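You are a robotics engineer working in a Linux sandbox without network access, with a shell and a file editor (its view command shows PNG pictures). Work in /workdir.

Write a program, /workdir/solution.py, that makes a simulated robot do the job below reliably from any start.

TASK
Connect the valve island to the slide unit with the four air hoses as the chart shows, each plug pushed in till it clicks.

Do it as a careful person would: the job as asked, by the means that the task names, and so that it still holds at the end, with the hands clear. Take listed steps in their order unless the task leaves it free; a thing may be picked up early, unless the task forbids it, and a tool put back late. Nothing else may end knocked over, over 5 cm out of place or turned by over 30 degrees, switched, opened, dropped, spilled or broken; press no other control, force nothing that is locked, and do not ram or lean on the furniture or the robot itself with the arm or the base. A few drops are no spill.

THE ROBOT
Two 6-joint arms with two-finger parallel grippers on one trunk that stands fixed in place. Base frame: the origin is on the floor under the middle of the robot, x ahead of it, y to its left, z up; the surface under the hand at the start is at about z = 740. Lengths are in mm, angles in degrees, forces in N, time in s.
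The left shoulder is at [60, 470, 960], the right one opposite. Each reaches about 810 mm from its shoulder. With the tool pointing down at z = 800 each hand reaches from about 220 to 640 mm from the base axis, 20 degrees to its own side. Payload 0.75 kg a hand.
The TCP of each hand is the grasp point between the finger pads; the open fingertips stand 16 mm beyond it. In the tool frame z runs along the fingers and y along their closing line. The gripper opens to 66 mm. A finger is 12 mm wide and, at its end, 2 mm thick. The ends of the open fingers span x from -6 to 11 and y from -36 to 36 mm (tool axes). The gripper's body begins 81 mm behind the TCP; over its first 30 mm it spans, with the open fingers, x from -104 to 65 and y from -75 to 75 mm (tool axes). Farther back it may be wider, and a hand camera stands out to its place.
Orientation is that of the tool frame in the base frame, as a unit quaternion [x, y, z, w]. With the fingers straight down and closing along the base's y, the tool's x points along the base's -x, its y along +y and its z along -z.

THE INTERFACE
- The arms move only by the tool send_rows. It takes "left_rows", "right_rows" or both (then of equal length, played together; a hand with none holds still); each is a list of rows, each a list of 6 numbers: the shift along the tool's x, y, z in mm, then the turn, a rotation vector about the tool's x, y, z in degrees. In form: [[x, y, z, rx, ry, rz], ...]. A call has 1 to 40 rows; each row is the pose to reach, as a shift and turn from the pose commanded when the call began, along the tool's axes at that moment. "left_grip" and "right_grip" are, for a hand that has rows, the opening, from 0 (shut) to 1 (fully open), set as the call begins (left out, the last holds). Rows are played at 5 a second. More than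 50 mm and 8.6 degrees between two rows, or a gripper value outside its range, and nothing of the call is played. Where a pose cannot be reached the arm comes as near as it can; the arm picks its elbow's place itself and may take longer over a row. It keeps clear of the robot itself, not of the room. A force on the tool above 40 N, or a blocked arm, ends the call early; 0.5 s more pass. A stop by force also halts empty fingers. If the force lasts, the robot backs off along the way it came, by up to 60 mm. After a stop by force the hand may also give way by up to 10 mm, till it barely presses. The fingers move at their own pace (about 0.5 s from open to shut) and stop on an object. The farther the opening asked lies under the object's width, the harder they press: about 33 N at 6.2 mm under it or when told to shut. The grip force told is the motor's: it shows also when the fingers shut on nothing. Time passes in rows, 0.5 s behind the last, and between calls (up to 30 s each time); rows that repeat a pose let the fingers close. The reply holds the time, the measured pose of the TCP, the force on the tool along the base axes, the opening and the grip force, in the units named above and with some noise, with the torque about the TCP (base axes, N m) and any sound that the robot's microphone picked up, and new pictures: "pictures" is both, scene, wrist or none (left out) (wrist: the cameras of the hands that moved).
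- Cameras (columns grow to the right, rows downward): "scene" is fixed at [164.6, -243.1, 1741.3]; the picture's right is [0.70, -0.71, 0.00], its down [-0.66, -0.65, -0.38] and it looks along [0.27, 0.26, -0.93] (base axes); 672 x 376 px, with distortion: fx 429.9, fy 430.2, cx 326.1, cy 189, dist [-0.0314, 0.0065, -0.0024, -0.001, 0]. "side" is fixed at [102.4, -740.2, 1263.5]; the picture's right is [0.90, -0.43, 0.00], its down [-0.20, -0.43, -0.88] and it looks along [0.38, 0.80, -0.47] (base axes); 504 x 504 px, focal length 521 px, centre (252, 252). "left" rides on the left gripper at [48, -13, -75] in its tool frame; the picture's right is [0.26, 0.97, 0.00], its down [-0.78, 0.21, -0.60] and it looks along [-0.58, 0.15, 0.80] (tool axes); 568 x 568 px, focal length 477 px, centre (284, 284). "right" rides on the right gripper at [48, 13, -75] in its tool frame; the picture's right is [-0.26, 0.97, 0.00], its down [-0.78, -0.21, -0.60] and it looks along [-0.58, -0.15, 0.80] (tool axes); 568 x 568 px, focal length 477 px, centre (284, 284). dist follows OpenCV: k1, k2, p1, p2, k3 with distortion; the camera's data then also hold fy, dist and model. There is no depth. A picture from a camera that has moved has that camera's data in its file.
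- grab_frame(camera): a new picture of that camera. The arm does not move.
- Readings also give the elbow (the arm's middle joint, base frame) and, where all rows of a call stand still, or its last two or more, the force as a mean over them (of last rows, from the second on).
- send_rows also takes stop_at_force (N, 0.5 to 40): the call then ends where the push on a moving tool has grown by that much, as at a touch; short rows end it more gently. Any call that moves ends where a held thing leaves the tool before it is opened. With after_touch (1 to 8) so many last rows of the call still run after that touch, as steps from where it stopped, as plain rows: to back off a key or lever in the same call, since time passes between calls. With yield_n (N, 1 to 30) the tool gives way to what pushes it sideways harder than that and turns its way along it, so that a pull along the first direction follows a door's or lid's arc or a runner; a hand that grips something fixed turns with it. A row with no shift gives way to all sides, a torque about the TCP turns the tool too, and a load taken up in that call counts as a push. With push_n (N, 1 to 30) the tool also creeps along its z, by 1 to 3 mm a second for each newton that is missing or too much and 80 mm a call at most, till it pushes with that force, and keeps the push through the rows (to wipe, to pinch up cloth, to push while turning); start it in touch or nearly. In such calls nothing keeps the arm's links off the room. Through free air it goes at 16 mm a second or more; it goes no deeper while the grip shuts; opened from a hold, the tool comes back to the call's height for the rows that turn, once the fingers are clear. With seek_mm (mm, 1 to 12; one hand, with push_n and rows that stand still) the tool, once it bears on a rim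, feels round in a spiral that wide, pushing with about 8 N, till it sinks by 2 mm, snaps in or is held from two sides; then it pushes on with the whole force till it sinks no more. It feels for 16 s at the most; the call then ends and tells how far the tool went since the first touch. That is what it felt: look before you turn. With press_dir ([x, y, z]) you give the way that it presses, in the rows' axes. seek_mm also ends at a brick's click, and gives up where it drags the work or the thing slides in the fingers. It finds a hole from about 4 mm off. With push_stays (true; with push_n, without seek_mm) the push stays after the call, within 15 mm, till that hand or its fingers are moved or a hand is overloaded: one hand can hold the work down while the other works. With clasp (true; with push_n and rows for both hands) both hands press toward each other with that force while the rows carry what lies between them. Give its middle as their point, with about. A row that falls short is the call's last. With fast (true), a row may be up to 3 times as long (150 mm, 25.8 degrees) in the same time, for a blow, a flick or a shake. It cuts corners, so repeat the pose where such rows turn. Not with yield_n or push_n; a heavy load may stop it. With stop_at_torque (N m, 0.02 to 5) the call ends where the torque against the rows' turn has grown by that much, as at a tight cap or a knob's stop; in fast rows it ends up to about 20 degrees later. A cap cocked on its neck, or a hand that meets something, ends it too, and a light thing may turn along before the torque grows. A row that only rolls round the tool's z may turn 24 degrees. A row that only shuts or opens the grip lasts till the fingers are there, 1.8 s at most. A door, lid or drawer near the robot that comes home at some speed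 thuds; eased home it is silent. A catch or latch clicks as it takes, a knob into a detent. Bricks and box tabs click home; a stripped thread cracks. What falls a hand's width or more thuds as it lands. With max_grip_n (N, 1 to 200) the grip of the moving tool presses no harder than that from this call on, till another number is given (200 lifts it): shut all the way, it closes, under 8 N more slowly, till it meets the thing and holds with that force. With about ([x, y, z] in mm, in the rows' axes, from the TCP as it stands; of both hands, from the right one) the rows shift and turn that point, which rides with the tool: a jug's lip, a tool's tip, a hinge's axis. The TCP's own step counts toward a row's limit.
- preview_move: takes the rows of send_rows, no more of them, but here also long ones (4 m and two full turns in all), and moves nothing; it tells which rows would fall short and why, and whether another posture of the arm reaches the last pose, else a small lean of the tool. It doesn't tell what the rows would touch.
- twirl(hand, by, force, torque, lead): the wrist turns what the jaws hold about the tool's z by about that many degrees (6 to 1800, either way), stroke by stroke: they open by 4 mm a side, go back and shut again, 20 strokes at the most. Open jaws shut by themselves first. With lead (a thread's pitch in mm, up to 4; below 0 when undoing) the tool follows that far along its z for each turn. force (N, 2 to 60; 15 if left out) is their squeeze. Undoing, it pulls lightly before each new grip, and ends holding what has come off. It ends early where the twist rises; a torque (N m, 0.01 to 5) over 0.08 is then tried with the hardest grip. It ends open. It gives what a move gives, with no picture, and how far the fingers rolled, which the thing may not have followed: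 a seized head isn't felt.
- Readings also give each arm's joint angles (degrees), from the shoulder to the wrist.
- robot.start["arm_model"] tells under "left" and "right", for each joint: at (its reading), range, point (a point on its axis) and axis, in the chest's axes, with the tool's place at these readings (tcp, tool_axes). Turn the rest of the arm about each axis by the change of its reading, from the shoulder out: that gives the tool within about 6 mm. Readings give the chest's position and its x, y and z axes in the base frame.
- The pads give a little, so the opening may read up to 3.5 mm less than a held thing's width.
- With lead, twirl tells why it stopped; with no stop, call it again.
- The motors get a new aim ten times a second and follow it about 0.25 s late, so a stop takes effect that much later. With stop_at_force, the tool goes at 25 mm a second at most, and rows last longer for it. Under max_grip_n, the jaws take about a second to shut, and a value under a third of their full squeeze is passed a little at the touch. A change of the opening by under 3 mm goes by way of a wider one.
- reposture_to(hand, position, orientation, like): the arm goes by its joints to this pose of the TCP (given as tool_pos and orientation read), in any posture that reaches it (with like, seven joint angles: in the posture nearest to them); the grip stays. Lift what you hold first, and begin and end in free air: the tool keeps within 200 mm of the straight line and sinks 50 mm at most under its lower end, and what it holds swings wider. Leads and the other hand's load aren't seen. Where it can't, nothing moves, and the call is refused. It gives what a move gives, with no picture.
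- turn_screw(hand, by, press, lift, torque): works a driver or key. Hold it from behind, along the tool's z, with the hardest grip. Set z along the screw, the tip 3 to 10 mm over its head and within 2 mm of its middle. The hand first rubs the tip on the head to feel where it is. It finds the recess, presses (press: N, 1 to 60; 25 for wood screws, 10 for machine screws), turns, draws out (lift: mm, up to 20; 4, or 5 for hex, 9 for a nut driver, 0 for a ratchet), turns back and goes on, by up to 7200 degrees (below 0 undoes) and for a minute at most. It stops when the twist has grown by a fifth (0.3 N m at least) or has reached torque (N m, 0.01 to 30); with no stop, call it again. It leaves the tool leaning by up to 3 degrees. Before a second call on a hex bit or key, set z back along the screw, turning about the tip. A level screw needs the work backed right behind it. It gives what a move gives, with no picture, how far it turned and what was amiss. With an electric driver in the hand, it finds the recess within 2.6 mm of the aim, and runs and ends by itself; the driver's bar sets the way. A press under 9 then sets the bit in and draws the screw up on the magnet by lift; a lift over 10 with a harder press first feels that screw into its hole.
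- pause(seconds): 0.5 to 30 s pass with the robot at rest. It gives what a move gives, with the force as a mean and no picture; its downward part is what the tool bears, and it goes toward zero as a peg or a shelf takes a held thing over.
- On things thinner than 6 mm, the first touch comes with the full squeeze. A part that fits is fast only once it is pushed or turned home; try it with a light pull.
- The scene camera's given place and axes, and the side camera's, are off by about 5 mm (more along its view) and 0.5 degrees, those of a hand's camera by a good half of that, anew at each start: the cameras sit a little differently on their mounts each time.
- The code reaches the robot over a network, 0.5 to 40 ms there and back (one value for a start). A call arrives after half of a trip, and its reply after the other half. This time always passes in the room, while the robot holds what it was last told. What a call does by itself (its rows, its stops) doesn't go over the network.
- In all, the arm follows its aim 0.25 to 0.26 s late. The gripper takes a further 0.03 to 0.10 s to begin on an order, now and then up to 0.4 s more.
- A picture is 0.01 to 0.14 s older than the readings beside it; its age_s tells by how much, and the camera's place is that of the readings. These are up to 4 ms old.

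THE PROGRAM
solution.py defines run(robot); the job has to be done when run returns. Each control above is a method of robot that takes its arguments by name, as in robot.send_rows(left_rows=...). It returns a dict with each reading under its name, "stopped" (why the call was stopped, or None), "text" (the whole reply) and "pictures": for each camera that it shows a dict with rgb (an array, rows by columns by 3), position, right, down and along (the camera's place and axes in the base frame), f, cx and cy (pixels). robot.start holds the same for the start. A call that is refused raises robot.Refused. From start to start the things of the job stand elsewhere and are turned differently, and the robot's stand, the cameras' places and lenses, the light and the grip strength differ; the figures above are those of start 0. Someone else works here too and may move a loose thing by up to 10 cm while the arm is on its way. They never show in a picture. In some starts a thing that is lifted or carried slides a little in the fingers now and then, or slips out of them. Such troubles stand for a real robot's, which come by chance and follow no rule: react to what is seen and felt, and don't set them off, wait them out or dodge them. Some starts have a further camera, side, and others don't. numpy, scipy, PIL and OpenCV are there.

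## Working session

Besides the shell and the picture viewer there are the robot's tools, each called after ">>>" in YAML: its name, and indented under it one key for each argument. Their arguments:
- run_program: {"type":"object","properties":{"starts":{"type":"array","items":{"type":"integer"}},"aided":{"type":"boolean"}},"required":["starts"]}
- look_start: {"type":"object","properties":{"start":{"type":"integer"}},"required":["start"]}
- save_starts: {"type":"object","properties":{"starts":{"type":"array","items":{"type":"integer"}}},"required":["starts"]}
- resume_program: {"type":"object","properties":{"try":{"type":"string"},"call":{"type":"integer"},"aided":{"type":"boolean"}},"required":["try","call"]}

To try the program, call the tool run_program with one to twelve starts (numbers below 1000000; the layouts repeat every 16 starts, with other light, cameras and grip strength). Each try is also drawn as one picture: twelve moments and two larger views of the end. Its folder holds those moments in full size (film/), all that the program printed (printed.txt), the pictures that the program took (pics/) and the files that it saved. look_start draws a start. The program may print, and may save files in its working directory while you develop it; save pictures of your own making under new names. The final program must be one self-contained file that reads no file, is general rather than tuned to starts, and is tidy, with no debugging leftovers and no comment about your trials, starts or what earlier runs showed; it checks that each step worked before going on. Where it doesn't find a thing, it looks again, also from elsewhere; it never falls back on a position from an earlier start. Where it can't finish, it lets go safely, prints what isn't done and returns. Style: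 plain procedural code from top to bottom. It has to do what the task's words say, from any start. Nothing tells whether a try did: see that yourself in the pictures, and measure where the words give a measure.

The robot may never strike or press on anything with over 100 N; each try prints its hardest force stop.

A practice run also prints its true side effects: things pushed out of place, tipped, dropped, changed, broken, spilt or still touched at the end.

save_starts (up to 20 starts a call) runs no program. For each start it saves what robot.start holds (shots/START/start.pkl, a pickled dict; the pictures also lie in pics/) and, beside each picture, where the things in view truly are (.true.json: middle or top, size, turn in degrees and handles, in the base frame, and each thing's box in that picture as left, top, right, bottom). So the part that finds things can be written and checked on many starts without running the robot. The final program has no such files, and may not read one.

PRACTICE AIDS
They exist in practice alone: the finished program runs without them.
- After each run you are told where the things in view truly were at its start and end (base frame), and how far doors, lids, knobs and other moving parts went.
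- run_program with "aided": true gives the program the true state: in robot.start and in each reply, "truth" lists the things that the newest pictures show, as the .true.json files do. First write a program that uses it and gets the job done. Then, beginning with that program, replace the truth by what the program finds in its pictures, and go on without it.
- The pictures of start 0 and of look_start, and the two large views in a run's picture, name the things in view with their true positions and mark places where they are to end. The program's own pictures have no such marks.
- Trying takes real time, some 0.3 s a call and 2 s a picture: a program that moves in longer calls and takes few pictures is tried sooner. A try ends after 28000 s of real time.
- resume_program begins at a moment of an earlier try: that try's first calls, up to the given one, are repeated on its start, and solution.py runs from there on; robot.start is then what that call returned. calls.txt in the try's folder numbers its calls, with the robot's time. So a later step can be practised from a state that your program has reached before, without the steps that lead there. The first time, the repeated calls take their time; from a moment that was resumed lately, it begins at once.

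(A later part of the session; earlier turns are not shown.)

>>> run_program:
  starts: [0,18,20]
  aided: true

```text
start 0: the program ran to its end; ended at 109 s after 55 calls; force stops 0; side effects: none; picture: runs/005_start0/film.png
truly, at the start (base frame, mm): blue air hose middle [425.0, 57.0, 743.0]; blue plug middle [388.0, 349.0, 746.0], turned -172.0 degrees; blue plug middle [489.0, -231.0, 746.0], turned -153.0 degrees; yellow air hose middle [276.0, -18.0, 743.0]; yellow plug middle [282.0, 279.0, 746.0], turned 175.0 degrees; yellow plug middle [271.0, -316.0, 746.0], turned 175.0 degrees; red air hose middle [487.0, 20.0, 743.0]; red plug middle [532.0, 314.0, 746.0], turned 166.0 degrees; red plug middle [428.0, -271.0, 746.0], turned 171.0 degrees; green air hose middle [327.0, -20.0, 743.0]; green plug middle [326.0, 278.0, 746.0], turned 176.0 degrees; green plug middle [328.0, -317.0, 746.0], turned 177.0 degrees
truly, at the end (base frame, mm): blue air hose middle [425.0, 57.0, 743.0]; blue plug middle [388.0, 349.0, 746.0], turned -172.0 degrees; blue plug middle [489.0, -231.0, 746.0], turned -153.0 degrees; yellow air hose middle [276.0, -18.0, 743.0]; yellow plug middle [282.0, 279.0, 746.0], turned 175.0 degrees; yellow plug middle [271.0, -316.0, 746.0], turned 175.0 degrees; red air hose middle [487.0, 20.0, 743.0]; red plug middle [532.0, 314.0, 746.0], turned 166.0 degrees; red plug middle [428.0, -271.0, 746.0], turned 171.0 degrees; green air hose middle [327.0, -20.0, 743.0]; green plug middle [326.0, 278.0, 746.0], turned 176.0 degrees; green plug middle [328.0, -317.0, 746.0], turned 177.0 degrees
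  -0.4] F [2.2, -0.7, 0.3] None
left t 46.3 err [3.5 1.  5.8] [-0.8 -1.1  0.3] F [0.5, -0.4, 1.5] None
left t 48.0 err [-4.3  2.8 -4.5] [0.7 0.7 0. ] F [-1.9, 1.0, -0.1] None
left t 50.2 err [ 0.9 -4.3 -1.8] [-0.4 -0.3 -0.4] F [1.2, 0.1, 0.0] None
left t 52.3 err [2.8 3.5 0.3] [ 0.2 -0.4  0. ] F [-2.1, 2.7, 0.0] None
left t 54.0 err [-0.5 -1.9 -3.7] [0.2 0.7 0.3] F [1.8, -2.6, 1.0] None
left t 57.1 err [-5.1  0.5 -0.5] [-1.1 -0.2  0.1] F [-1.1, 0.3, -0.3] None
right t 60.4 err [ 1.8 -2.8  1. ] [-0.6 -0.   0.3] F [-1.9, -2.8, -0.6] None
right t 62.5 err [ 1.2 -0.4  0.2] [-0.1  0.  -0.2] F [-3.4, -4.3, -0.3] None
right t 64.9 err [ 0.7  1.8 -3.3] [-0.3 -0.1 -0.2] F [2.3, 1.7, -0.8] None
right t 66.6 err [-3.4  0.8  2.3] [ 0.4 -0.2 -0.1] F [-2.5, 0.2, -1.4] None
right t 69.7 err [ 1.  -4.4 -1.8] [-0.6  0.2  0.4] F [0.2, -2.9, -0.3] None
right t 71.2 err [ 2.2  3.2 -5.2] [-0.2 -0.  -0.5] F [1.5, 2.5, -0.5] None
right t 73.4 err [-2.3  1.1  4.3] [ 1.1 -0.   0.1] F [-2.5, -1.6, 0.6] None
right t 75.3 err [ 2.   0.7 -5.1] [-0.8  1.1 -0.4] F [2.1, 2.5, -0.3] None
right t 76.8 err [ 0.2 -1.   5.7] [ 0.4 -0.7  0.5] F [-2.8, -2.5, 0.0] None
right t 78.5 err [ -1.6  -0.6 -12.7] [-1.5  0.8 -0.2] F [-0.1, 0.8, -1.5] None
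right t 80.6 err [2.9 1.  4.5] [ 0.3 -1.2  0.5] F [1.4, 4.4, 0.6] None
right t 82.2 err [-1.5 -1.9  7.4] [ 1.  -0.  -0.3] F [-1.5, -2.4, -0.5] None
right t 84.1 err [ 0.7  0.7 -6.3] [-0.4  0.7  0. ] F [1.9, 2.5, -0.2] None
right t 85.8 err [-2.9 -0.2 -2.1] [-0.3  0.4  0. ] F [-0.1, 0.8, -1.5] None
right t 87.5 err [0.4 0.8 7.2] [ 0.9 -0.7  0. ] F [-1.1, -1.4, 0.1] None
right t 89.5 err [ 1.  -0.5 -1.1] [-0.2 -0.2  0.3] F [-1.4, -1.8, -0.4] None
right t 91.0 err [ 2.4  2.4 -4.6] [-0.7  0.2 -0.2] F [0.3, 3.1, -0.9] None
right t 92.3 err [1.6 1.3 0.8] [ 0.6  0.4 -0.5] F [2.2, 2.4, 0.1] None
right t 94.0 err [-3.4 -3.8  3.2] [ 0.3 -0.5  0.6] F [-1.9, -2.6, -0.6] None
right t 95.3 err [ 0.6  2.4 -4.9] [-0.9  0.6 -0.2] F [0.8, 2.9, 0.2] None
right t 96.7 err [ 0.9 -2.8  6.2] [ 0.5 -0.8  0.1] F [-1.4, -2.3, -0.4] None
right t 98.0 err [ 0.5  2.4 -6. ] [-0.7  0.2 -0.4] F [2.5, 2.8, -0.6] None
right t 99.3 err [-2.5 -2.2  5.6] [ 0.7 -0.1  0.2] F [-1.0, -2.8, -1.7] None
right t 101.6 err [0.4 4.  3.3] [ 0.6 -0.5  0.2] F [0.7, 0.6, 0.9] None
right t 103.9 err [ 1.3  0.3 -8.3] [-0.4  1.3 -0.1] F [3.0, 0.2, 0.3] None
right t 106.0 err [-2.4 -2.4  3.8] [-0.2 -0.5  0.1] F [-2.1, -0.1, -0.6] None
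right t 108.8 err [ 0.8  1.7 -4.8] [0.9 0.8 0.3] F [0.5, 0.4, -1.8] None

start 18: the program ran to its end; ended at 110 s after 55 calls; force stops 0; side effects: none; picture: runs/005_start18/film.png
truly, at the start (base frame, mm): blue air hose middle [429.0, -75.0, 743.0]; blue plug middle [486.0, 217.0, 746.0], turned 159.0 degrees; blue plug middle [373.0, -367.0, 746.0], turned 160.0 degrees; yellow air hose middle [290.0, -91.0, 743.0]; yellow plug middle [317.0, 206.0, 746.0], turned 171.0 degrees; yellow plug middle [264.0, -387.0, 746.0], turned 171.0 degrees; red air hose middle [419.0, -218.0, 743.0]; red plug middle [501.0, 66.0, 746.0], turned 149.0 degrees; red plug middle [372.0, -511.0, 746.0], turned 168.0 degrees; green air hose middle [347.0, -216.0, 743.0]; green plug middle [387.0, 79.0, 746.0], turned 168.0 degrees; green plug middle [308.0, -511.0, 746.0], turned 169.0 degrees
truly, at the end (base frame, mm): blue air hose middle [429.0, -75.0, 743.0]; blue plug middle [486.0, 217.0, 746.0], turned 159.0 degrees; blue plug middle [373.0, -367.0, 746.0], turned 160.0 degrees; yellow air hose middle [290.0, -91.0, 743.0]; yellow plug middle [317.0, 206.0, 746.0], turned 171.0 degrees; yellow plug middle [264.0, -387.0, 746.0], turned 171.0 degrees; red air hose middle [419.0, -218.0, 743.0]; red plug middle [501.0, 66.0, 746.0], turned 149.0 degrees; red plug middle [372.0, -511.0, 746.0], turned 168.0 degrees; green air hose middle [347.0, -216.0, 743.0]; green plug middle [387.0, 79.0, 746.0], turned 168.0 degrees; green plug middle [308.0, -511.0, 746.0], turned 169.0 degrees
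2.7, -1.8, 0.6] None
left t 45.9 err [ 2.5 -0.5  6.5] [-0.5 -0.9  0.1] F [0.4, -0.3, 1.2] None
left t 47.6 err [-6.4  5.2 -6.4] [0.7 0.9 0.3] F [-2.1, 2.2, 0.5] None
left t 49.8 err [ 4.7 -6.4 -3.2] [-0.5 -0.6 -0.5] F [1.7, -1.7, 0.6] None
left t 52.0 err [-2.6  3.9 -1.3] [ 0.3 -0.2  0.2] F [-2.4, 3.3, 0.1] None
left t 53.7 err [ 4.3 -5.  -3.2] [ 0.2  0.7 -0.1] F [2.0, -2.1, 0.3] None
left t 56.9 err [-6.7  3.1  0.6] [-1.1 -0.2  0.5] F [-2.3, -0.4, -1.4] None
right t 60.2 err [-1.1 -3.1  0.7] [-0.4 -0.5  0.5] F [-2.7, -1.2, -0.4] None
right t 62.4 err [ 3.6  2.4 -1.6] [-0.4  0.2 -0.2] F [-3.4, -4.4, -0.2] None
right t 65.0 err [-0.   0.8 -3.7] [ 0.   0.4 -0.1] F [1.9, 1.5, -0.5] None
right t 66.7 err [-3.5 -1.   2.3] [ 0.6 -0.5 -0.1] F [-3.4, -0.8, -0.6] None
right t 69.9 err [ 1.6 -3.6 -5.5] [-0.6  0.  -0.3] F [-1.1, -3.6, -0.4] None
right t 71.4 err [ 3.3  7.3 -2.8] [-0.2  0.1 -0. ] F [1.2, 2.0, 0.0] None
right t 73.6 err [ 0.3 -1.4  3.7] [ 0.7 -0.3 -0. ] F [-2.3, -1.5, -0.6] None
right t 75.5 err [ 0.6  1.6 -4.6] [-0.4  0.9  0.1] F [2.0, 2.5, 0.3] None
right t 77.1 err [-2.2 -0.7  5.2] [ 0.1 -0.8  0.2] F [-2.0, -1.6, 0.7] None
right t 78.9 err [ 1.4 -0.3 -9.8] [-1.1  1.  -0.1] F [-0.2, 0.1, -1.8] None
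right t 81.0 err [-0.5 -0.3  2.2] [-0.1 -1.   0.2] F [1.5, 3.0, 0.2] None
right t 82.6 err [-0.6 -3.4  6.2] [ 0.9 -0.  -0.1] F [-1.9, -2.6, 0.9] None
right t 84.6 err [ 1.7  3.6 -5.1] [-0.3  0.7  0. ] F [2.3, 1.1, -0.9] None
right t 86.3 err [-3.5 -0.8 -2.1] [-0.1  0.   0.1] F [0.8, -0.4, -0.5] None
right t 88.1 err [1.8 0.6 7.6] [ 0.6 -0.5  0.1] F [-1.7, -0.5, -0.7] None
right t 90.2 err [-1.4  2.5 -0.6] [ 0.3 -0.3  0.4] F [-0.6, -3.5, -0.4] None
right t 91.8 err [ 1.8 -0.4 -6.3] [-0.9  0.2 -0.8] F [2.0, 3.3, 0.3] None
right t 93.2 err [0.7 0.7 0.1] [0.5 0.4 0.2] F [1.5, 1.5, -0.5] None
right t 94.9 err [-0.1 -3.7  4. ] [ 0.2 -0.6  0.3] F [-0.6, -2.4, 0.7] None
right t 96.3 err [ 1.   3.1 -6.8] [-0.6  0.3 -0.2] F [0.6, 3.3, -0.2] None
right t 97.7 err [-0.5 -2.9  5.8] [ 0.3 -0.7 -0.3] F [-1.3, -3.2, -0.7] None
right t 99.0 err [-1.8  2.  -3.9] [-0.3  0.4  0.3] F [0.3, 3.5, -0.9] None
right t 100.4 err [ 0.6 -3.3  4.3] [ 0.6  0.  -0.4] F [-1.6, -2.5, -0.1] None
right t 102.7 err [1.5 3.3 3.8] [ 0.5 -0.4  0.3] F [0.2, -0.8, 1.5] None
right t 105.1 err [ 0.4  1.3 -4.3] [-0.3  1.4  0. ] F [2.1, 1.1, 0.2] None
right t 107.2 err [-2.9 -0.6  1.8] [ 0.2 -1.  -0. ] F [-2.4, -0.8, -0.4] None
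right t 110.0 err [ 1.1  2.5 -8.6] [0.6 0.9 0.2] F [0.0, -0.4, -1.4] None

start 20: the program ran to its end; ended at 108 s after 55 calls; force stops 0; side effects: none; picture: runs/005_start20/film.png
truly, at the start (base frame, mm): blue air hose middle [516.0, -81.0, 743.0]; blue plug middle [483.0, 215.0, 746.0], turned -171.0 degrees; blue plug middle [549.0, -376.0, 746.0], turned -176.0 degrees; yellow air hose middle [337.0, -27.0, 743.0]; yellow plug middle [320.0, 270.0, 746.0], turned 179.0 degrees; yellow plug middle [354.0, -324.0, 746.0], turned 180.0 degrees; red air hose middle [543.0, -182.0, 743.0]; red plug middle [509.0, 113.0, 747.0], turned -82.0 degrees; red plug middle [582.0, -476.0, 746.0], turned -178.0 degrees; green air hose middle [488.0, -44.0, 743.0]; green plug middle [546.0, 245.0, 746.0], turned 170.0 degrees; green plug middle [452.0, -336.0, 746.0], turned 172.0 degrees
truly, at the end (base frame, mm): blue air hose middle [516.0, -81.0, 743.0]; blue plug middle [483.0, 215.0, 746.0], turned -171.0 degrees; blue plug middle [549.0, -376.0, 746.0], turned -176.0 degrees; yellow air hose middle [337.0, -27.0, 743.0]; yellow plug middle [320.0, 270.0, 746.0], turned 179.0 degrees; yellow plug middle [354.0, -324.0, 746.0], turned 180.0 degrees; red air hose middle [543.0, -182.0, 743.0]; red plug middle [509.0, 113.0, 747.0], turned -82.0 degrees; red plug middle [582.0, -476.0, 746.0], turned -178.0 degrees; green air hose middle [488.0, -44.0, 743.0]; green plug middle [546.0, 245.0, 746.0], turned 170.0 degrees; green plug middle [452.0, -336.0, 746.0], turned 172.0 degrees
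.5, 0.8] None
left t 45.4 err [ 1.6 -0.   6.1] [-0.5 -1.   0.4] F [-0.1, -0.7, 1.5] None
left t 47.1 err [-3.   3.9 -2.1] [0.7 0.5 0.1] F [-1.7, 1.4, 0.7] None
left t 49.2 err [ 3.2 -1.7 -2.8] [-0.5 -0.2 -0.5] F [2.0, -1.4, 0.2] None
left t 51.4 err [-1.3 -0.9  2.6] [ 0.3 -0.3  0.4] F [-1.8, 2.7, 1.2] None
left t 53.1 err [-0.1 -2.4 -7.1] [ 0.2  0.8 -0.1] F [1.6, -2.8, 0.3] None
left t 56.2 err [-1.4  2.4  2.8] [-1.  -0.3  0.1] F [-1.2, -0.4, -0.7] None
right t 59.5 err [-0.  -6.  -2.4] [-0.4  0.   0.3] F [-2.3, -2.0, -1.3] None
right t 61.7 err [-0.2  0.8 -0. ] [-0.3  0.1 -0.2] F [-2.5, -5.4, -0.7] None
right t 64.0 err [ 0.7  2.2 -2.1] [ 0.1  0.2 -0. ] F [2.5, 2.0, -0.5] None
right t 65.7 err [-3.3 -3.3  0.7] [ 0.4 -0.2  0.3] F [-2.4, 1.0, -0.8] None
right t 68.8 err [ 4.9 -1.6 -1.2] [-0.9 -0.2 -0.1] F [-1.4, -3.0, -1.0] None
right t 70.5 err [-0.7  4.8 -4. ] [ 0.1  0.  -0.2] F [1.8, 2.8, -1.0] None
right t 72.6 err [-2.3 -2.7  1. ] [ 0.7  0.1 -0.2] F [-2.2, -1.3, 0.1] None
right t 74.5 err [ 1.8  2.7 -5.9] [-0.6  0.9  0. ] F [1.8, 2.0, -0.1] None
right t 76.1 err [1.1 0.1 6.5] [ 0.5 -0.7  0.1] F [-2.2, -2.5, 0.7] None
right t 77.8 err [ -2.3   0.8 -12. ] [-1.3  1.2  0.2] F [0.5, 0.1, -1.5] None
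right t 79.9 err [ 2.1 -0.7  3.5] [ 0.1 -1.3 -0. ] F [1.2, 3.3, -0.3] None
right t 81.5 err [ 0.3 -2.8  6.5] [ 1.2 -0.4 -0.1] F [-0.8, -3.2, -0.1] None
right t 83.4 err [ 0.6  2.9 -5.6] [-0.6  0.8 -0. ] F [2.0, 2.3, -0.1] None
right t 85.1 err [-3.5 -0.9 -4.7] [-0.3  0.1  0.2] F [-0.2, 0.1, -2.2] None
right t 86.8 err [-1.7 -0.6  9.3] [ 0.9 -0.4 -0.1] F [-2.5, -0.3, -0.3] None
right t 88.8 err [ 2.3  3.2 -0.8] [ 0.1 -0.2  0.1] F [-1.7, -2.9, -0.9] None
right t 90.3 err [ 0.5  0.4 -5.9] [-1.   0.4 -0.2] F [1.7, 1.6, -0.6] None
right t 91.6 err [2.3 2.4 4.5] [ 0.6 -0.1 -0.1] F [2.1, 2.0, -0.2] None
right t 93.3 err [-1.2 -4.2  2.7] [ 0.3 -0.4  0.1] F [-1.3, -2.1, -0.5] None
right t 94.7 err [ 2.   2.5 -4.3] [-0.7  0.5 -0. ] F [0.9, 1.5, -0.5] None
right t 96.0 err [-1.  -5.   5.2] [ 0.4 -0.6 -0.1] F [-1.3, -2.6, -0.8] None
right t 97.3 err [ 0.1  3.5 -6.9] [-0.4  0.4  0.1] F [2.1, 2.9, -0.7] None
right t 98.7 err [-0.9 -2.3  2.7] [ 0.5 -0.1 -0.2] F [0.0, -2.9, -0.9] None
right t 101.0 err [1.3 4.8 6.7] [ 0.3 -0.7  0.4] F [0.8, 1.0, 0.6] None
right t 103.3 err [-0.9 -1.5 -4.8] [ 0.   1.4 -0.2] F [2.4, 1.3, -0.6] None
right t 105.5 err [-0.8 -0.3 -0.5] [ 0.1 -0.7  0.2] F [-1.9, -0.2, 0.1] None
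right t 108.2 err [ 1.1  0.4 -4.3] [0.6 0.8 0.2] F [-0.1, 0.4, -1.5] None
```

```bash
cd /workdir; cat > sfm.py <<'E'
import numpy as np, pickle, cv2, sys
from scipy.spatial.transform import Rotation as Rot
from scipy.optimize import least_squares
from scipy.sparse import lil_matrix
np.set_printoptions(suppress=True,linewidth=200,precision=2)
run=sys.argv[1]
LOG=pickle.load(open(run+'/log.pkl','rb'))
V=[]
sift=cv2.SIFT_create(1500,contrastThreshold=0.02)
for h in ('left','right'):
    vs=[r for r in LOG if h in r['pictures']]
    med=np.median([r['pictures'][h]['rgb'].mean(2)[::2,::2] for r in vs],0)
    mask=cv2.resize((med>0.62*np.median(med[:60])).astype(np.uint8),(568,568)); mask=cv2.erode(mask,np.ones((17,17),np.uint8))
    for r in vs:
        c=r['pictures'][h]; g=cv2.cvtColor(c['rgb'],cv2.COLOR_RGB2GRAY)
        k,d=sift.detectAndCompute(g,mask)
        V.append(dict(h=h,q=np.array(r[h+'_joint angles']),p=c['position'],R=Rot.from_matrix(np.array([c['right'],c['down'],c['along']]).T).as_matrix(),uv=np.array([a.pt for a in k])-0.25+0.5,d=d,tp=np.array(r[h+'_tool_pos']),tq=r[h+'_orientation'],F=r[h+'_contact_force']))
f=476.6
par={}
def find(a):
    while par.setdefault(a,a)!=a: a=par[a]
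    return a
bf=cv2.BFMatcher()
for i,a in enumerate(V):
    for j in range(i):
        b=V[j]
        if a['d'] is None or b['d'] is None or len(a['d'])<10 or len(b['d'])<10: continue
        if a['R'][:,2]@b['R'][:,2]<0.6: continue
        m=[x for x,y in bf.knnMatch(a['d'],b['d'],2) if x.distance<0.65*y.distance]
        if len(m)<15: continue
        A=(a['uv'][[x.queryIdx for x in m]]-284)/f;B=(b['uv'][[x.trainIdx for x in m]]-284)/f
        E,inl=cv2.findEssentialMat(A,B,np.eye(3),cv2.RANSAC,0.999,1/f)
        if inl is None or inl.sum()<12: continue
        for x,ok in zip(m,inl.ravel()):
            if ok: par[find((i,x.queryIdx))]=find((j,x.trainIdx))
T={}
for a in list(par): T.setdefault(find(a),[]).append(a)
obs=[];X=[]
for t in T.values():
    if len(t)<4 or len(set(i for i,_ in t))<len(t): continue
    A=np.zeros((3,3));b=np.zeros(3);D=[]
    for i,k in t:
        d=V[i]['R']@np.r_[(V[i]['uv'][k]-284)/f,1];d/=np.linalg.norm(d);M=np.eye(3)-np.outer(d,d);A+=M;b+=M@V[i]['p'];D.append(d)
    if np.linalg.eigvalsh(A)[0]/len(t)<0.01: continue
    x=np.linalg.solve(A,b)
    e=[np.degrees(np.arccos(np.clip(d@(x-V[i]['p'])/np.linalg.norm(x-V[i]['p']),-1,1))) for d,(i,k) in zip(D,t)]
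    if max(e)>5: continue
    for i,k in t: obs.append((i,len(X),*V[i]['uv'][k]))
    X.append(x)
obs=np.array(obs);X=np.array(X)
print(len(V),len(X),len(obs),np.bincount(obs[:,0].astype(int)))
for v in V: del v['d'],v['uv']
pickle.dump((V,X,obs,LOG[0]['arm_model']),open(run+'/sfm.pkl','wb'))
E
for s in 0 18 20; do python3 sfm.py runs/005_start$s; done
```

```text
54 622 4551 [ 70  34 129  54 121 112  87  14 129  61 233  95 195  58 208  45  93 112 233 176   2   3   5  13   2   1   2 121   0   0   2   0  63 105   2   5  43  95 102 144 126 117  44  90 129 147 130 178 203
 102 212  26  62  16]
54 310 2134 [ 37  19  56  24  15  62  31   2  16  23  86  53  34   2  76   5  29   1  49  44   0   0   0   0   0   0   0  68   5   7   4   2  71  89  20  79  80  79  42  75  97  66  17  53  58  63 111 104  66
  67  81  17  42   7]
54 412 2931 [ 40  31 106  42  44  96  71  13  48  57  98  71 103  25 122  28  53  15 118  50   0   0   0   0   0   0   0  74   0   0   0   0  45  58   3  32  51 100  31  98 145  83  38  70  56  83 120 164 126
  91 149  29  44  10]
```

```bash
cd /workdir; cat > ba.py <<'E'
import numpy as np, pickle, sys
from scipy.spatial.transform import Rotation as Rot
np.set_printoptions(suppress=True,linewidth=200,precision=2)
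V,X,obs,AM=pickle.load(open(sys.argv[1]+'/sfm.pkl','rb'))
f=476.6
vi=obs[:,0].astype(int);xi=obs[:,1].astype(int);uv=obs[:,2:]
def joints(m,q):
    R=np.eye(3);t=np.zeros(3);A=[];P=[]
    for a,p,q0,qi in zip(m['axis'],m['point'],m['at'],q):
        a=np.array(a);p=np.array(p)
        if not a.any(): continue
        a=a/np.linalg.norm(a);A.append(R@a);P.append(R@p+t+[0,0,960])
        Ri=Rot.from_rotvec(a*np.radians(qi-q0)).as_matrix()
        t=t+R@(p-Ri@p);R=R@Ri
    return np.array(A),np.array(P)
def skew(v): return np.array([[0,-v[2],v[1]],[v[2],0,-v[0]],[-v[1],v[0],0]])
def basis(v,mode):
    A,P=joints(AM[v['h']],v['q']); Rt=Rot.from_quat(v['tq']).as_matrix()
    J=np.r_[np.cross(A,v['p']-P).T,A.T]*np.pi/180
    cols=[J]; sig=[1,1,1,3,3,4]
    cols.append(np.r_[np.c_[Rt,np.zeros((3,3))],np.c_[np.zeros((3,3)),Rt*np.pi/180]]); sig+=[2,2,2,.3,.3,.3]
    if 'g' in mode:
        M=[(0.8,(P[1]+P[2])/2,1),(0.7,(P[2]+P[4])/2,2),(0.9,P[4]+90*Rt[:,2],5)]
        tau=np.array([sum(A[j]@np.cross(c-P[j],[0,0,-9.81*m])/1000 for m,c,k in M if j<=k) for j in range(6)])
        cols.append((J*tau)[:,1:5]); sig+=[.5,.5,2,2]
    if 'b' in mode:
        cols.append(np.r_[np.eye(3),np.zeros((3,3))]); sig+=[2,2,2]
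    if 's' in mode:
        q=np.radians(v['q'][[0,1,3,4,5,6]]-np.array(AM[v['h']]['at'])[[0,1,3,4,5,6]]); cols.append(J*q); sig+=[1]*6
    return np.concatenate(cols,1),np.array(sig)
def solve(mode,free=(0.01,0.001)):
    B=[basis(v,mode) for v in V]; n=len(B[0][1]); nv=len(V)
    N=2*n+6*nv
    G=np.zeros((nv,6,N))
    for i,v in enumerate(V):
        o=0 if v['h']=='left' else n; G[i,:,o:o+n]=B[i][0]; G[i,:,2*n+6*i:2*n+6*i+6]=np.diag([1,1,1]+[np.pi/180]*3)
    sig=np.r_[B[0][1],B[0][1],np.tile([free[0]]*3+[free[1]]*3,nv)]
    x=np.zeros(N);Y=X.copy()
    for it in range(25):
        d=G@x; Pc=np.array([v['p'] for v in V])+d[:,:3]; Rc=Rot.from_rotvec(d[:,3:]).as_matrix()@np.array([v['R'] for v in V])
        w=Y[xi]-Pc[vi]; c=np.einsum('nji,nj->ni',Rc[vi],w); r=c[:,:2]/c[:,2:]*f+284-uv
        e=np.linalg.norm(r,axis=1); s=max(0.7,20*0.6**it); W=1/(1+(e/s)**2)/s**2*2
        Jp=np.zeros((len(r),2,3));Jp[:,0,0]=Jp[:,1,1]=f/c[:,2];Jp[:,:,2]=-f*c[:,:2]/c[:,2:]**2
        JX=Jp@Rc[vi].transpose(0,2,1); Jv=np.concatenate([-JX,JX@np.array([skew(a) for a in w])],2)
        Hxx=np.zeros((len(Y),3,3));np.add.at(Hxx,xi,W[:,None,None]*JX.transpose(0,2,1)@JX);Hxx+=1e-6*np.eye(3)
        gx=np.zeros((len(Y),3));np.add.at(gx,xi,W[:,None]*np.einsum('nij,ni->nj',JX,r))
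        Hvv=np.zeros((nv,6,6));np.add.at(Hvv,vi,W[:,None,None]*Jv.transpose(0,2,1)@Jv)
        gv=np.zeros((nv,6));np.add.at(gv,vi,W[:,None]*np.einsum('nij,ni->nj',Jv,r))
        Hvx=np.zeros((len(Y),nv,6,3));np.add.at(Hvx,(xi,vi),W[:,None,None]*Jv.transpose(0,2,1)@JX);Hvx=Hvx.reshape(len(Y),nv*6,3)
        Hi=np.linalg.inv(Hxx);K=Hvx@Hi
        S=-K.transpose(1,0,2).reshape(nv*6,-1)@Hvx.transpose(1,0,2).reshape(nv*6,-1).T
        for i in range(nv): S[6*i:6*i+6,6*i:6*i+6]+=Hvv[i]
        g=gv.ravel()-np.einsum('nij,nj->i',K,gx); Gm=G.reshape(nv*6,N)
        H=Gm.T@S@Gm+np.diag(1/sig**2);dx=-np.linalg.solve(H,Gm.T@g+x/sig**2)
        x+=dx;Y-=np.einsum('nij,nj->ni',Hi,gx+np.einsum('nij,i->nj',Hvx,Gm@dx))
    print(mode,free,'median err',np.median(e).round(3),'p80',np.percentile(e,80).round(2));print(' L',x[:n]);print(' R',x[n:2*n])
    cnt=np.bincount(vi,minlength=nv)
    if free[0]>0.1: print(' free rms',np.sqrt((x[2*n:].reshape(-1,6)[cnt>40]**2).mean(0)))
    return x,d,Y
if __name__=='__main__':
    for mode in ('','g','gb','gbs'): solve(mode)
    x,d,Y=solve('gb',(1,0.3))
    if len(sys.argv)>2:
        cnt=np.bincount(vi,minlength=len(V))
        for i,v in enumerate(V):
            if cnt[i]>40: print(v['h'][0],v['q'],d[i,:3]+np.cross(d[i,3:],v['tp']-v['p']),np.degrees(Rot.from_quat(v['tq']).inv().apply(d[i,3:])),x[-6*len(V):].reshape(-1,6)[i])
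E
python3 ba.py runs/005_start0 v; python3 ba.py runs/005_start18; python3 ba.py runs/005_start20
```

```text
 (0.01, 0.001) median err 0.43 p80 0.83
 L [ 2.32  0.29 -0.47 -4.45 -1.43  0.07 -0.26  2.67 -5.57 -0.27  0.31 -0.2 ]
 R [-1.48 -0.16 -0.03  2.18  1.86  2.22  2.5  -0.04  1.01  0.09 -0.27  0.01]
g (0.01, 0.001) median err 0.358 p80 0.7
 L [ 2.22  0.01 -0.07 -4.5  -1.59 -0.01 -0.3   2.41 -3.65 -0.27  0.35 -0.27  0.02 -0.07  0.16  0.67]
 R [-1.56  0.61 -0.    2.2   1.88  2.22  2.28  0.15 -1.21  0.08 -0.19  0.04 -0.04 -0.12 -0.53 -0.25]
gb (0.01, 0.001) median err 0.358 p80 0.69
 L [ 1.89  0.21 -0.14 -4.5  -1.64  0.02 -0.37  2.41 -2.72 -0.27  0.35 -0.25  0.01 -0.05  0.3   0.76 -2.8  -0.37  2.03]
 R [-1.28  0.46  0.04  2.19  1.92  2.22  2.31  0.03 -1.54  0.06 -0.19  0.03 -0.03 -0.12 -0.54 -0.29  2.8   0.37 -2.03]
gbs (0.01, 0.001) median err 0.31 p80 0.64
 L [ 2.09 -0.17 -0.06 -4.51 -1.48  0.05  0.05  2.55 -2.12 -0.26  0.32 -0.19  0.09 -0.13 -0.82  1.37  0.07  0.88  1.62  0.03 -0.1   0.29 -0.9   0.39  0.02]
 R [-1.55  0.37 -1.03  2.16  1.97  2.3   2.37  0.01 -1.11  0.08 -0.21 -0.11  0.09 -0.02  0.1  -0.21 -0.07 -0.88 -1.62 -0.16 -0.39  0.5   0.49  0.28  0.02]
gb (1, 0.3) median err 0.195 p80 0.42
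 L [ 1.94  0.04  0.12 -4.4  -1.46  0.21  0.58  2.37 -1.81 -0.24  0.2  -0.05  0.02 -0.07  0.74  0.37 -0.78 -0.99  2.08]
 R [-1.25  0.49 -0.3   2.06  1.76  2.27  1.03 -0.61 -0.87 -0.04 -0.11  0.03  0.   -0.03 -0.4  -0.14  0.78  0.99 -2.08]
 free rms [0.23 0.25 0.43 0.08 0.08 0.09]
l [51.8 15.7  0.  69.8  0.  95.3 51.6] [ 2.56 -2.71  3.46] [-1.91 -4.09  1.21] [ 0.32 -0.37  0.2   0.05  0.06  0.07]
l [ 50.7  15.2   0.   93.1 -19.   53.3  -8.3] [ 0.18 -9.04  8.63] [-3.24 -1.38  4.42] [-0.39  0.47 -0.24  0.07  0.04 -0.37]
l [ 27.2  13.4   0.   88.5  18.8  77.8 -33.7] [ 4.02  1.02 -3.02] [-4.41  1.98  2.49] [ 0.24 -0.07 -0.46 -0.03  0.03  0.06]
l [ 46.9   1.4   0.  111.9 -24.2  59.   -1.6] [ 5.18 -8.15  9.92] [-3.74 -1.88  3.85] [-0.11 -0.12  0.32  0.04 -0.01 -0.13]
l [ 66.2  -1.9   0.  118.1 -24.8  55.   21.7] [ 1.94 -9.24  9.56] [-2.24 -3.12  3.99] [-0.   -0.16  0.33 -0.17  0.12 -0.12]
l [ 53.7  47.2   0.   43.9 -13.1  89.2   2.3] [ 0.73 -7.01  6.28] [-4.44 -1.86  1.66] [-0.29  0.24 -0.32 -0.04 -0.03  0.03]
l [ 35.9   0.8   0.  106.3 -20.7  59.2  -2.8] [ 5.44 -5.69  9.45] [-3.72 -1.69  3.9 ] [ 0.04  0.31 -0.23  0.18 -0.1  -0.15]
l [ 21.5  -0.9   0.  119.8  23.5  56.6 -26.7] [ 1.57  3.99 -1.71] [-3.93  1.28  4.07] [ 0.26  0.36  0.3   0.04  0.05 -0.02]
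l [ 70.4  29.    0.   67.1 -24.1  92.7  37.1] [ 0.21 -8.5   9.36] [-2.28 -4.38  1.32] [ 0.31 -0.03  0.39 -0.17 -0.   -0.05]
l [65.2 30.3  0.  72.3 -4.8 78.3 40.9] [ 0.41 -4.98  4.56] [-2.28 -3.76  2.6 ] [ 0.18  0.09  0.41 -0.14  0.11 -0.04]
l [ 60.   32.6   0.   56.4 -14.9  90.9  34.2] [ 0.61 -6.27  7.05] [-2.68 -3.74  1.47] [ 0.44 -0.15 -0.08 -0.    0.02  0.1 ]
l [47.5 40.6  0.  55.6 -8.9 93.2 24.6] [ 2.16 -5.29  4.85] [-3.8  -3.29  1.4 ] [-0.23 -0.22  0.02  0.09 -0.01  0.01]
l [ 70.4  20.7   0.   85.4 -19.7  66.   52.4] [-2.05 -7.93  8.25] [-0.69 -3.91  3.27] [ 0.14  0.06  0.27 -0.14  0.07 -0.03]
l [39.7 27.6  0.  79.2 13.3 77.8 17. ] [ 1.29 -0.08 -1.87] [-4.4 -2.1  2.6] [-0.32  0.15 -0.62  0.05 -0.02 -0.02]
l [54.6 41.   0.  51.5  2.6 84.5 54. ] [-1.69 -4.36  1.65] [-1.71 -3.93  2.06] [-0.1  -0.14 -0.39  0.    0.12  0.04]
l [ 52.2  22.4   0.   82.3 -17.4  67.9  59.9] [-0.8  -7.79  7.18] [-0.51 -3.99  3.22] [-0.47 -0.43 -0.31  0.1  -0.    0.02]
l [ 71.6  36.4   0.   54.8 -20.6  74.5  83.9] [-6.51 -7.39  8.34] [ 1.41 -3.52  2.5 ] [ 0.2   0.18  0.53 -0.07  0.09  0.11]
l [ 72.9  36.3   0.   50.8 -23.1  88.1  82.7] [-4.91 -7.61  8.65] [ 1.35 -3.98  1.55] [ 0.39 -0.24  0.39 -0.04  0.07  0.13]
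r [51.3 12.8  0.  84.3  0.1 83.7 51. ] [-1.06 -3.56 -1.82] [0.1 2.7 3.8] [ 0.07  0.47  0.81  0.01  0.04 -0.02]
r [ 72.   22.    0.   93.2 -22.7  51.2 133.6] [ 4.54 -7.34 -6.84] [ 2.32 -0.82  4.6 ] [-0.19 -0.43 -0.41  0.03 -0.22  0.03]
r [ 56.5   6.    0.  107.3   4.6  43.2  91.7] [ 1.66 -4.19 -5.2 ] [1.61 0.66 4.96] [-0.14 -0.01 -0.58  0.02 -0.13 -0.05]
r [ 43.8  27.8   0.   83.7 -18.7  80.3  57.3] [-2.61 -5.74 -3.33] [0.62 3.21 3.85] [ 0.42  0.54  0.9   0.1   0.19 -0.16]
r [43.  24.2  0.  70.7 -2.2 81.5 50.5] [-1.21 -4.72 -3.32] [0.12 2.62 3.83] [-0.21  0.36  0.67  0.07  0.02  0.02]
r [60.2 15.1  0.  88.6 14.6 57.4 57.8] [ 2.34 -3.93 -4.04] [0.58 1.75 4.49] [ 0.08 -0.   -0.65 -0.09 -0.15  0.07]
r [63.8 21.7  0.  80.3 -6.7 72.2 70.2] [ 1.14 -5.65 -4.41] [1.21 2.16 4.14] [-0.15  0.05  0.15  0.   -0.1  -0.01]
r [ 44.1   9.9   0.  113.8  -1.7  22.8  47. ] [ 2.77 -7.83 -6.34] [1.16 1.25 5.22] [ 0.09 -0.5   0.45  0.05  0.03  0.05]
r [ 41.7  -3.    0.  108.5  14.1  65.6  30.2] [-1.25 -2.08 -1.29] [-0.81  2.14  4.36] [ 0.   -0.07  0.23  0.04  0.04  0.06]
r [ 23.1  11.6   0.  108.5  28.2  63.1   0.6] [-0.26 -1.1   1.4 ] [-2.14  1.25  4.44] [-0.17  0.01  0.84  0.09 -0.01  0.  ]
r [62.4 26.6  0.  85.8 -7.2 77.5 56.5] [ 0.21 -5.81 -3.28] [0.5  2.73 4.01] [ 0.17 -0.2  -0.54 -0.03 -0.12 -0.04]
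r [ 54.    8.3   0.  104.1   4.3  59.3  37.3] [ 0.22 -4.2  -3.31] [-0.14  2.21  4.59] [ 0.16  0.17 -0.22 -0.1  -0.07 -0.01]
r [ 49.1   2.5   0.  107.1   0.5  62.9  33. ] [-1.02 -4.13 -3.31] [-0.41  2.34  4.45] [ 0.02 -0.04 -0.15 -0.04 -0.01  0.03]
r [ 61.1  18.6   0.   90.9 -14.2  84.7  47. ] [-1.15 -5.74 -2.99] [0.05 3.06 3.71] [-0.03 -0.08 -0.22 -0.04 -0.03 -0.08]
r [ 65.1  18.1   0.   95.  -22.3  79.9  52. ] [-0.59 -7.25 -3.85] [0.52 3.12 3.79] [ 0.03 -0.22 -0.2  -0.08 -0.03 -0.09]
r [ 67.1  21.3   0.   88.  -19.9  81.1  47.6] [ 0.27 -7.23 -4.16] [0.34 3.02 3.77] [-0.08 -0.2  -0.27 -0.13 -0.07 -0.06]
r [ 61.3  18.9   0.   99.1 -15.3  74.3  43.3] [-0.66 -6.47 -3.21] [-0.02  2.97  4.07] [ 0.22 -0.08 -0.36 -0.08 -0.09 -0.07]
r [ 65.   21.8   0.   84.2 -19.4  87.4  41.7] [-0.35 -6.58 -3.5 ] [-0.07  3.14  3.56] [-0.14  0.07  0.08 -0.11 -0.04 -0.08]
r [ 28.7  -6.    0.  122.   -9.2  31.6 -30.3] [ 0.31 -7.18 -5.97] [-1.44  1.39  5.19] [-0.11 -0.02 -0.08  0.06  0.08 -0.08]
 (0.01, 0.001) median err 0.29 p80 0.57
 L [ 0.59  0.3   0.1  -2.98 -0.19  0.9  -2.47  1.5  -1.29 -0.03  0.04 -0.01]
 R [ 1.22  0.41 -0.16 -1.72 -1.74 -1.76 -2.71 -2.03  0.9   0.26  0.29 -0.05]
g (0.01, 0.001) median err 0.262 p80 0.53
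 L [ 0.61  0.42 -0.36 -2.98 -0.26  0.92 -2.83  1.48  0.37 -0.04  0.05  0.02 -0.01  0.13  0.17  0.08]
 R [ 1.18  0.71 -0.25 -1.71 -1.73 -1.71 -2.73 -2.49  1.13  0.23  0.29 -0.1  -0.02 -0.    0.21  0.01]
gb (0.01, 0.001) median err 0.263 p80 0.52
 L [ 0.69  0.32 -0.26 -2.98 -0.27  0.88 -2.84  1.76  0.32 -0.03  0.04  0.02 -0.01  0.13  0.18  0.05  0.86 -0.72  0.01]
 R [ 1.03  0.64 -0.23 -1.71 -1.73 -1.71 -2.8  -2.55  1.06  0.22  0.29 -0.1  -0.01  0.01  0.23 -0.01 -0.86  0.72 -0.01]
gbs (0.01, 0.001) median err 0.261 p80 0.52
 L [ 0.66  0.17 -0.44 -2.99 -0.21  0.86 -2.63  1.54  0.44 -0.05  0.04 -0.01  0.02  0.13 -0.68  0.05  0.94  0.23 -0.38  0.09  0.02  0.13 -0.65  0.05  0.03]
 R [ 1.07  0.64 -0.42 -1.71 -1.6  -1.73 -2.6  -2.56  1.21  0.22  0.28 -0.1   0.05 -0.03  0.48  0.26 -0.94 -0.23  0.38 -0.01 -0.19  0.26  0.19  0.26  0.01]
gb (1, 0.3) median err 0.196 p80 0.42
 L [ 0.54  0.4  -0.05 -3.04 -0.15  0.84 -1.65  1.21 -0.6  -0.07 -0.02 -0.02 -0.    0.02  0.29  0.11  0.14 -0.79 -0.21]
 R [ 1.09  0.57 -0.26 -1.68 -1.76 -1.88 -2.63 -2.    0.41  0.21  0.29  0.01 -0.    0.03  0.18 -0.07 -0.14  0.79  0.21]
 free rms [0.17 0.21 0.31 0.04 0.04 0.04]
 (0.01, 0.001) median err 0.303 p80 0.64
 L [-0.13  0.49 -0.64  1.61 -0.7  -2.12  0.76 -2.2  -3.23 -0.17  0.22  0.13]
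 R [ 0.06  0.19 -0.08 -1.79  1.07  3.18  1.72 -1.77  1.29  0.03 -0.28  0.16]
g (0.01, 0.001) median err 0.297 p80 0.63
 L [-0.13  0.82 -1.19  1.63 -0.65 -2.09  0.96 -2.2  -3.34 -0.18  0.19  0.14 -0.02  0.11 -0.07 -0.2 ]
 R [ 0.04  0.1   0.03 -1.8   1.    3.24  1.55 -1.42  1.88  0.07 -0.24  0.12  0.   -0.01 -0.01  0.15]
gb (0.01, 0.001) median err 0.291 p80 0.62
 L [-0.07  0.9  -1.2   1.63 -0.68 -2.06  1.   -2.46 -2.81 -0.19  0.19  0.14 -0.03  0.1  -0.05 -0.12  0.13  1.07  0.68]
 R [ 0.09  0.17 -0.02 -1.8   1.04  3.26  1.71 -1.33  1.68  0.07 -0.25  0.1  -0.   -0.02 -0.06  0.12 -0.13 -1.07 -0.68]
gbs (0.01, 0.001) median err 0.286 p80 0.62
 L [-0.03  0.79 -1.37  1.64 -0.56 -2.11  0.95 -2.45 -2.37 -0.18  0.21  0.11  0.01  0.06  0.2   0.29  0.22  1.58  0.86 -0.   -0.02  0.21  0.14  0.24 -0.05]
 R [ 0.02 -0.23  0.16 -1.8   1.23  3.21  1.77 -1.32  1.97  0.05 -0.25  0.17  0.08 -0.09  0.4   0.59 -0.22 -1.58 -0.86  0.1  -0.08  0.33  0.25  0.38  0.04]
gb (1, 0.3) median err 0.211 p80 0.46
 L [-0.09  0.41 -0.38  1.66 -0.68 -2.14  1.08 -1.97 -1.37 -0.05  0.2   0.04  0.   -0.05  0.22  0.36  0.05 -0.04  0.99]
 R [ 0.07 -0.   -0.08 -1.82  0.99  3.33  1.44 -1.23  1.31  0.1  -0.24  0.05  0.01  0.06  0.06 -0.04 -0.05  0.04 -0.99]
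 free rms [0.21 0.25 0.25 0.04 0.04 0.06]
```

```bash
cd /workdir; cat > vis0.py <<'E'
import numpy as np, cv2
from scipy.ndimage import map_coordinates
def balance(rgb):
    im=rgb.astype(np.float32)+4
    s=im[::4,::4].reshape(-1,3); s=s[(s.max(1)<250)&(s.sum(1)>=np.percentile(s.sum(1),35))]
    g=np.median(s/s.mean(1,keepdims=True),0)
    return im/g
def rings(rgb):
    im=balance(rgb); L=np.log(cv2.GaussianBlur(im,(0,0),0.8))
    warm=L[...,0]-L[...,2]; rg=L[...,0]-L[...,1]
    grey=im[...,:2].mean(2)
    out=[]
    t=np.linspace(0,2*np.pi,32,endpoint=False)
    for th in (0.3,0.2,0.45,0.12):
        m=((warm>th)&(rg<0.6*warm+0.05)).astype(np.uint8)
        cs,hi=cv2.findContours(m,cv2.RETR_EXTERNAL,cv2.CHAIN_APPROX_NONE)
        for c in cs:
            if not 20<len(c)<400: continue
            hull=cv2.convexHull(c)
            if len(hull)<8: continue
            mo=cv2.moments(hull); x,y=mo['m10']/mo['m00'],mo['m01']/mo['m00']
            w,v=np.linalg.eigh(np.array([[mo['mu20'],mo['mu11']],[mo['mu11'],mo['mu02']]])/mo['m00'])
            a,b=2*np.sqrt(w)+0.4
            if a<0.35*b or b<5 or any(np.hypot(x-o[0],y-o[1])<b for o in out): continue
            d=v@np.array([a*np.cos(t),b*np.sin(t)])
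            at=lambda I,k: map_coordinates(I,[y+np.multiply.outer(k,d[1]),x+np.multiply.outer(k,d[0])],order=1,mode='nearest')
            ring=np.median(at(grey,0.72))
            if at(grey,0.1).mean()>0.72*ring: continue
            wr=at(warm,0.72)
            if (wr-at(warm,1.45)>0.4*np.median(wr)).mean()<0.8 or wr.min()<0.4*np.median(wr): continue
            ks=np.linspace(0.0,0.72,37)
            for it in range(3):
                P=at(grey,ks); lo=P[:6].mean(); level=(lo+ring)/2
                i=np.argmax(P[3:]>level,0)+3; j=np.arange(32)
                ok=(P[i,j]>level)&(P[i-1,j]<=level)
                if ok.sum()<29: break
                rad=ks[i-1]+0.02*(level-P[i-1,j])/np.maximum(P[i,j]-P[i-1,j],1e-3)
                A=np.c_[np.ones(32),np.cos(t),np.sin(t),np.cos(2*t),np.sin(2*t)][ok]
                co=np.linalg.lstsq(A,rad[ok],rcond=None)[0]; dev=np.std(A@co-rad[ok])
                x,y=np.array([x,y])+v@(co[1:3]*[a,b])
            else:
                if 0.27<co[0]<0.58 and dev<0.025 and np.hypot(*co[3:])<0.09:
                    out.append((x+.5,y+.5,a,b,co[0],dev))
    return out
E
cat > t4.py <<'E'
import sys,pickle,numpy as np
from vis0 import *
exec(open('ba.py').read().split("if __name__")[0])
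import io,contextlib
with contextlib.redirect_stdout(io.StringIO()): x,d,Y=solve('g',(0.4,0.08))
LOG=pickle.load(open(sys.argv[1]+'/log.pkl','rb'))
pics=[r['pictures'][h] for h in ('left','right') for r in LOG if h in r['pictures']]
rays=[]
for i,(v,c) in enumerate(zip(V,pics)):
    v['P']=v['p']+d[i,:3]; v['RR']=Rot.from_rotvec(d[i,3:]).as_matrix()@v['R']
    for o in rings(c['rgb']):
        u=v['RR']@np.r_[(np.array(o[:2])-284)/f,1]; rays.append((v['P'],u,o,v['P']+u*(785-v['P'][2])/u[2]))
pickle.dump(V,open(sys.argv[1]+'/V.pkl','wb'))
from scipy.cluster.hierarchy import fclusterdata
lab=fclusterdata(np.array([r[3] for r in rays]),13,'distance')
res=[]
for l in set(lab):
    g=[r for r,k in zip(rays,lab) if k==l]
    if len(g)<3: print('stray',[r[3] for r in g]); continue
    M=[np.eye(3)-np.outer(r[1],r[1])/(r[1]@r[1]) for r in g]; P=np.linalg.solve(sum(M),sum(m@r[0] for m,r in zip(M,g)))
    res.append((P,len(g),np.sqrt(np.mean([np.sum((m@(P-r[0]))**2) for m,r in zip(M,g)])),np.median([r[2][3]*np.linalg.norm(P-r[0])/np.linalg.norm(r[1])/f for r in g])))
res.sort(key=lambda a:-a[0][1])
for k,r in enumerate(res): print(r[0],r[1],'rms %.2f rad %.2f'%r[2:],'pitch %.2f'%np.linalg.norm(r[0]-res[k-1][0]))
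off=np.array([v['p']-v['tp'] for v in V]);Rt=Rot.from_quat([v['tq'] for v in V]).as_matrix()
for s in (slice(0,27),slice(27,54)):
    A=np.concatenate([Rt[s],np.tile(np.eye(3),(27,1,1))],2).reshape(-1,6);co=np.linalg.lstsq(A,off[s].ravel(),rcond=None)[0];print('mount,base',co,np.std(A@co-off[s].ravel()).round(2))
E
for s in 0 18 20; do python3 t4.py runs/005_start$s; done; python3 - <<'E'
import pickle,numpy as np
from vis0 import *
print([tuple(len(rings(pickle.load(open(f'shots/{s}/start.pkl','rb'))['pictures'][h]['rgb'])) for h in ('left','right')) for s in range(56)])
E
```

```text
[530.04 149.23 778.81] 18 rms 0.15 rad 8.85 pitch 403.18
[529.61 105.15 778.61] 19 rms 0.13 rad 8.55 pitch 44.09
[529.16  61.1  778.48] 23 rms 0.11 rad 8.58 pitch 44.05
[528.69  17.05 778.33] 26 rms 0.11 rad 8.67 pitch 44.05
[ 527.51 -121.28  777.55] 32 rms 0.11 rad 8.64 pitch 138.33
[ 527.1  -165.44  777.32] 30 rms 0.11 rad 8.50 pitch 44.17
[ 526.73 -209.67  777.08] 25 rms 0.09 rad 8.47 pitch 44.23
[ 526.38 -253.92  776.79] 23 rms 0.11 rad 8.73 pitch 44.25
mount,base [ 48.26 -12.87 -74.47   0.59  -0.32   0.32] 0.15
mount,base [ 48.25  12.74 -74.6   -0.61  -0.59  -0.36] 0.15
[520.57 -58.18 784.77] 132 rms 43.76 rad 8.54 pitch 339.09
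[ 532.71 -264.57  775.31] 12 rms 0.24 rad 8.82 pitch 206.96
[ 533.11 -308.71  775.15] 10 rms 0.22 rad 8.88 pitch 44.14
[ 533.48 -352.79  775.09] 11 rms 0.26 rad 8.96 pitch 44.08
[ 533.91 -396.86  774.9 ] 8 rms 0.29 rad 8.70 pitch 44.07
mount,base [ 48.29 -12.79 -74.72  -0.3    0.73   0.18] 0.15
mount,base [ 48.15  12.81 -74.55   1.06   0.23  -0.4 ] 0.14
[578.43  45.5  778.4 ] 26 rms 0.18 rad 8.66 pitch 402.03
[578.04   1.47 778.39] 31 rms 0.15 rad 8.63 pitch 44.04
[577.59 -42.56 778.4 ] 32 rms 0.13 rad 8.64 pitch 44.03
[577.17 -86.56 778.37] 32 rms 0.12 rad 8.70 pitch 44.00
[ 575.9  -224.52  778.35] 27 rms 0.10 rad 8.90 pitch 137.97
[ 575.51 -268.5   778.31] 24 rms 0.11 rad 8.81 pitch 43.98
[ 575.14 -312.46  778.31] 16 rms 0.11 rad 9.06 pitch 43.97
[ 574.82 -356.52  778.22] 10 rms 0.15 rad 8.76 pitch 44.05
mount,base [ 48.27 -12.79 -74.42  -0.57  -0.27   0.38] 0.15
mount,base [ 48.27  12.85 -74.63  -0.1    0.82  -0.32] 0.15
[(3, 4), (4, 4), (4, 3), (4, 4), (3, 2), (3, 4), (4, 4), (3, 4), (4, 4), (0, 4), (3, 3), (4, 5), (2, 4), (3, 3), (4, 4), (4, 4), (3, 4), (4, 4), (3, 2), (4, 2), (4, 4), (2, 4), (3, 2), (3, 4), (3, 4), (3, 4), (4, 4), (3, 3), (4, 4), (4, 3), (3, 4), (4, 4), (3, 4), (4, 2), (3, 4), (3, 4), (4, 3), (3, 3), (3, 4), (4, 4), (3, 3), (3, 3), (3, 4), (4, 3), (4, 4), (4, 4), (3, 4), (4, 4), (4, 4), (3, 4), (3, 2), (3, 4), (4, 4), (2, 4), (4, 3), (3, 2)]
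```

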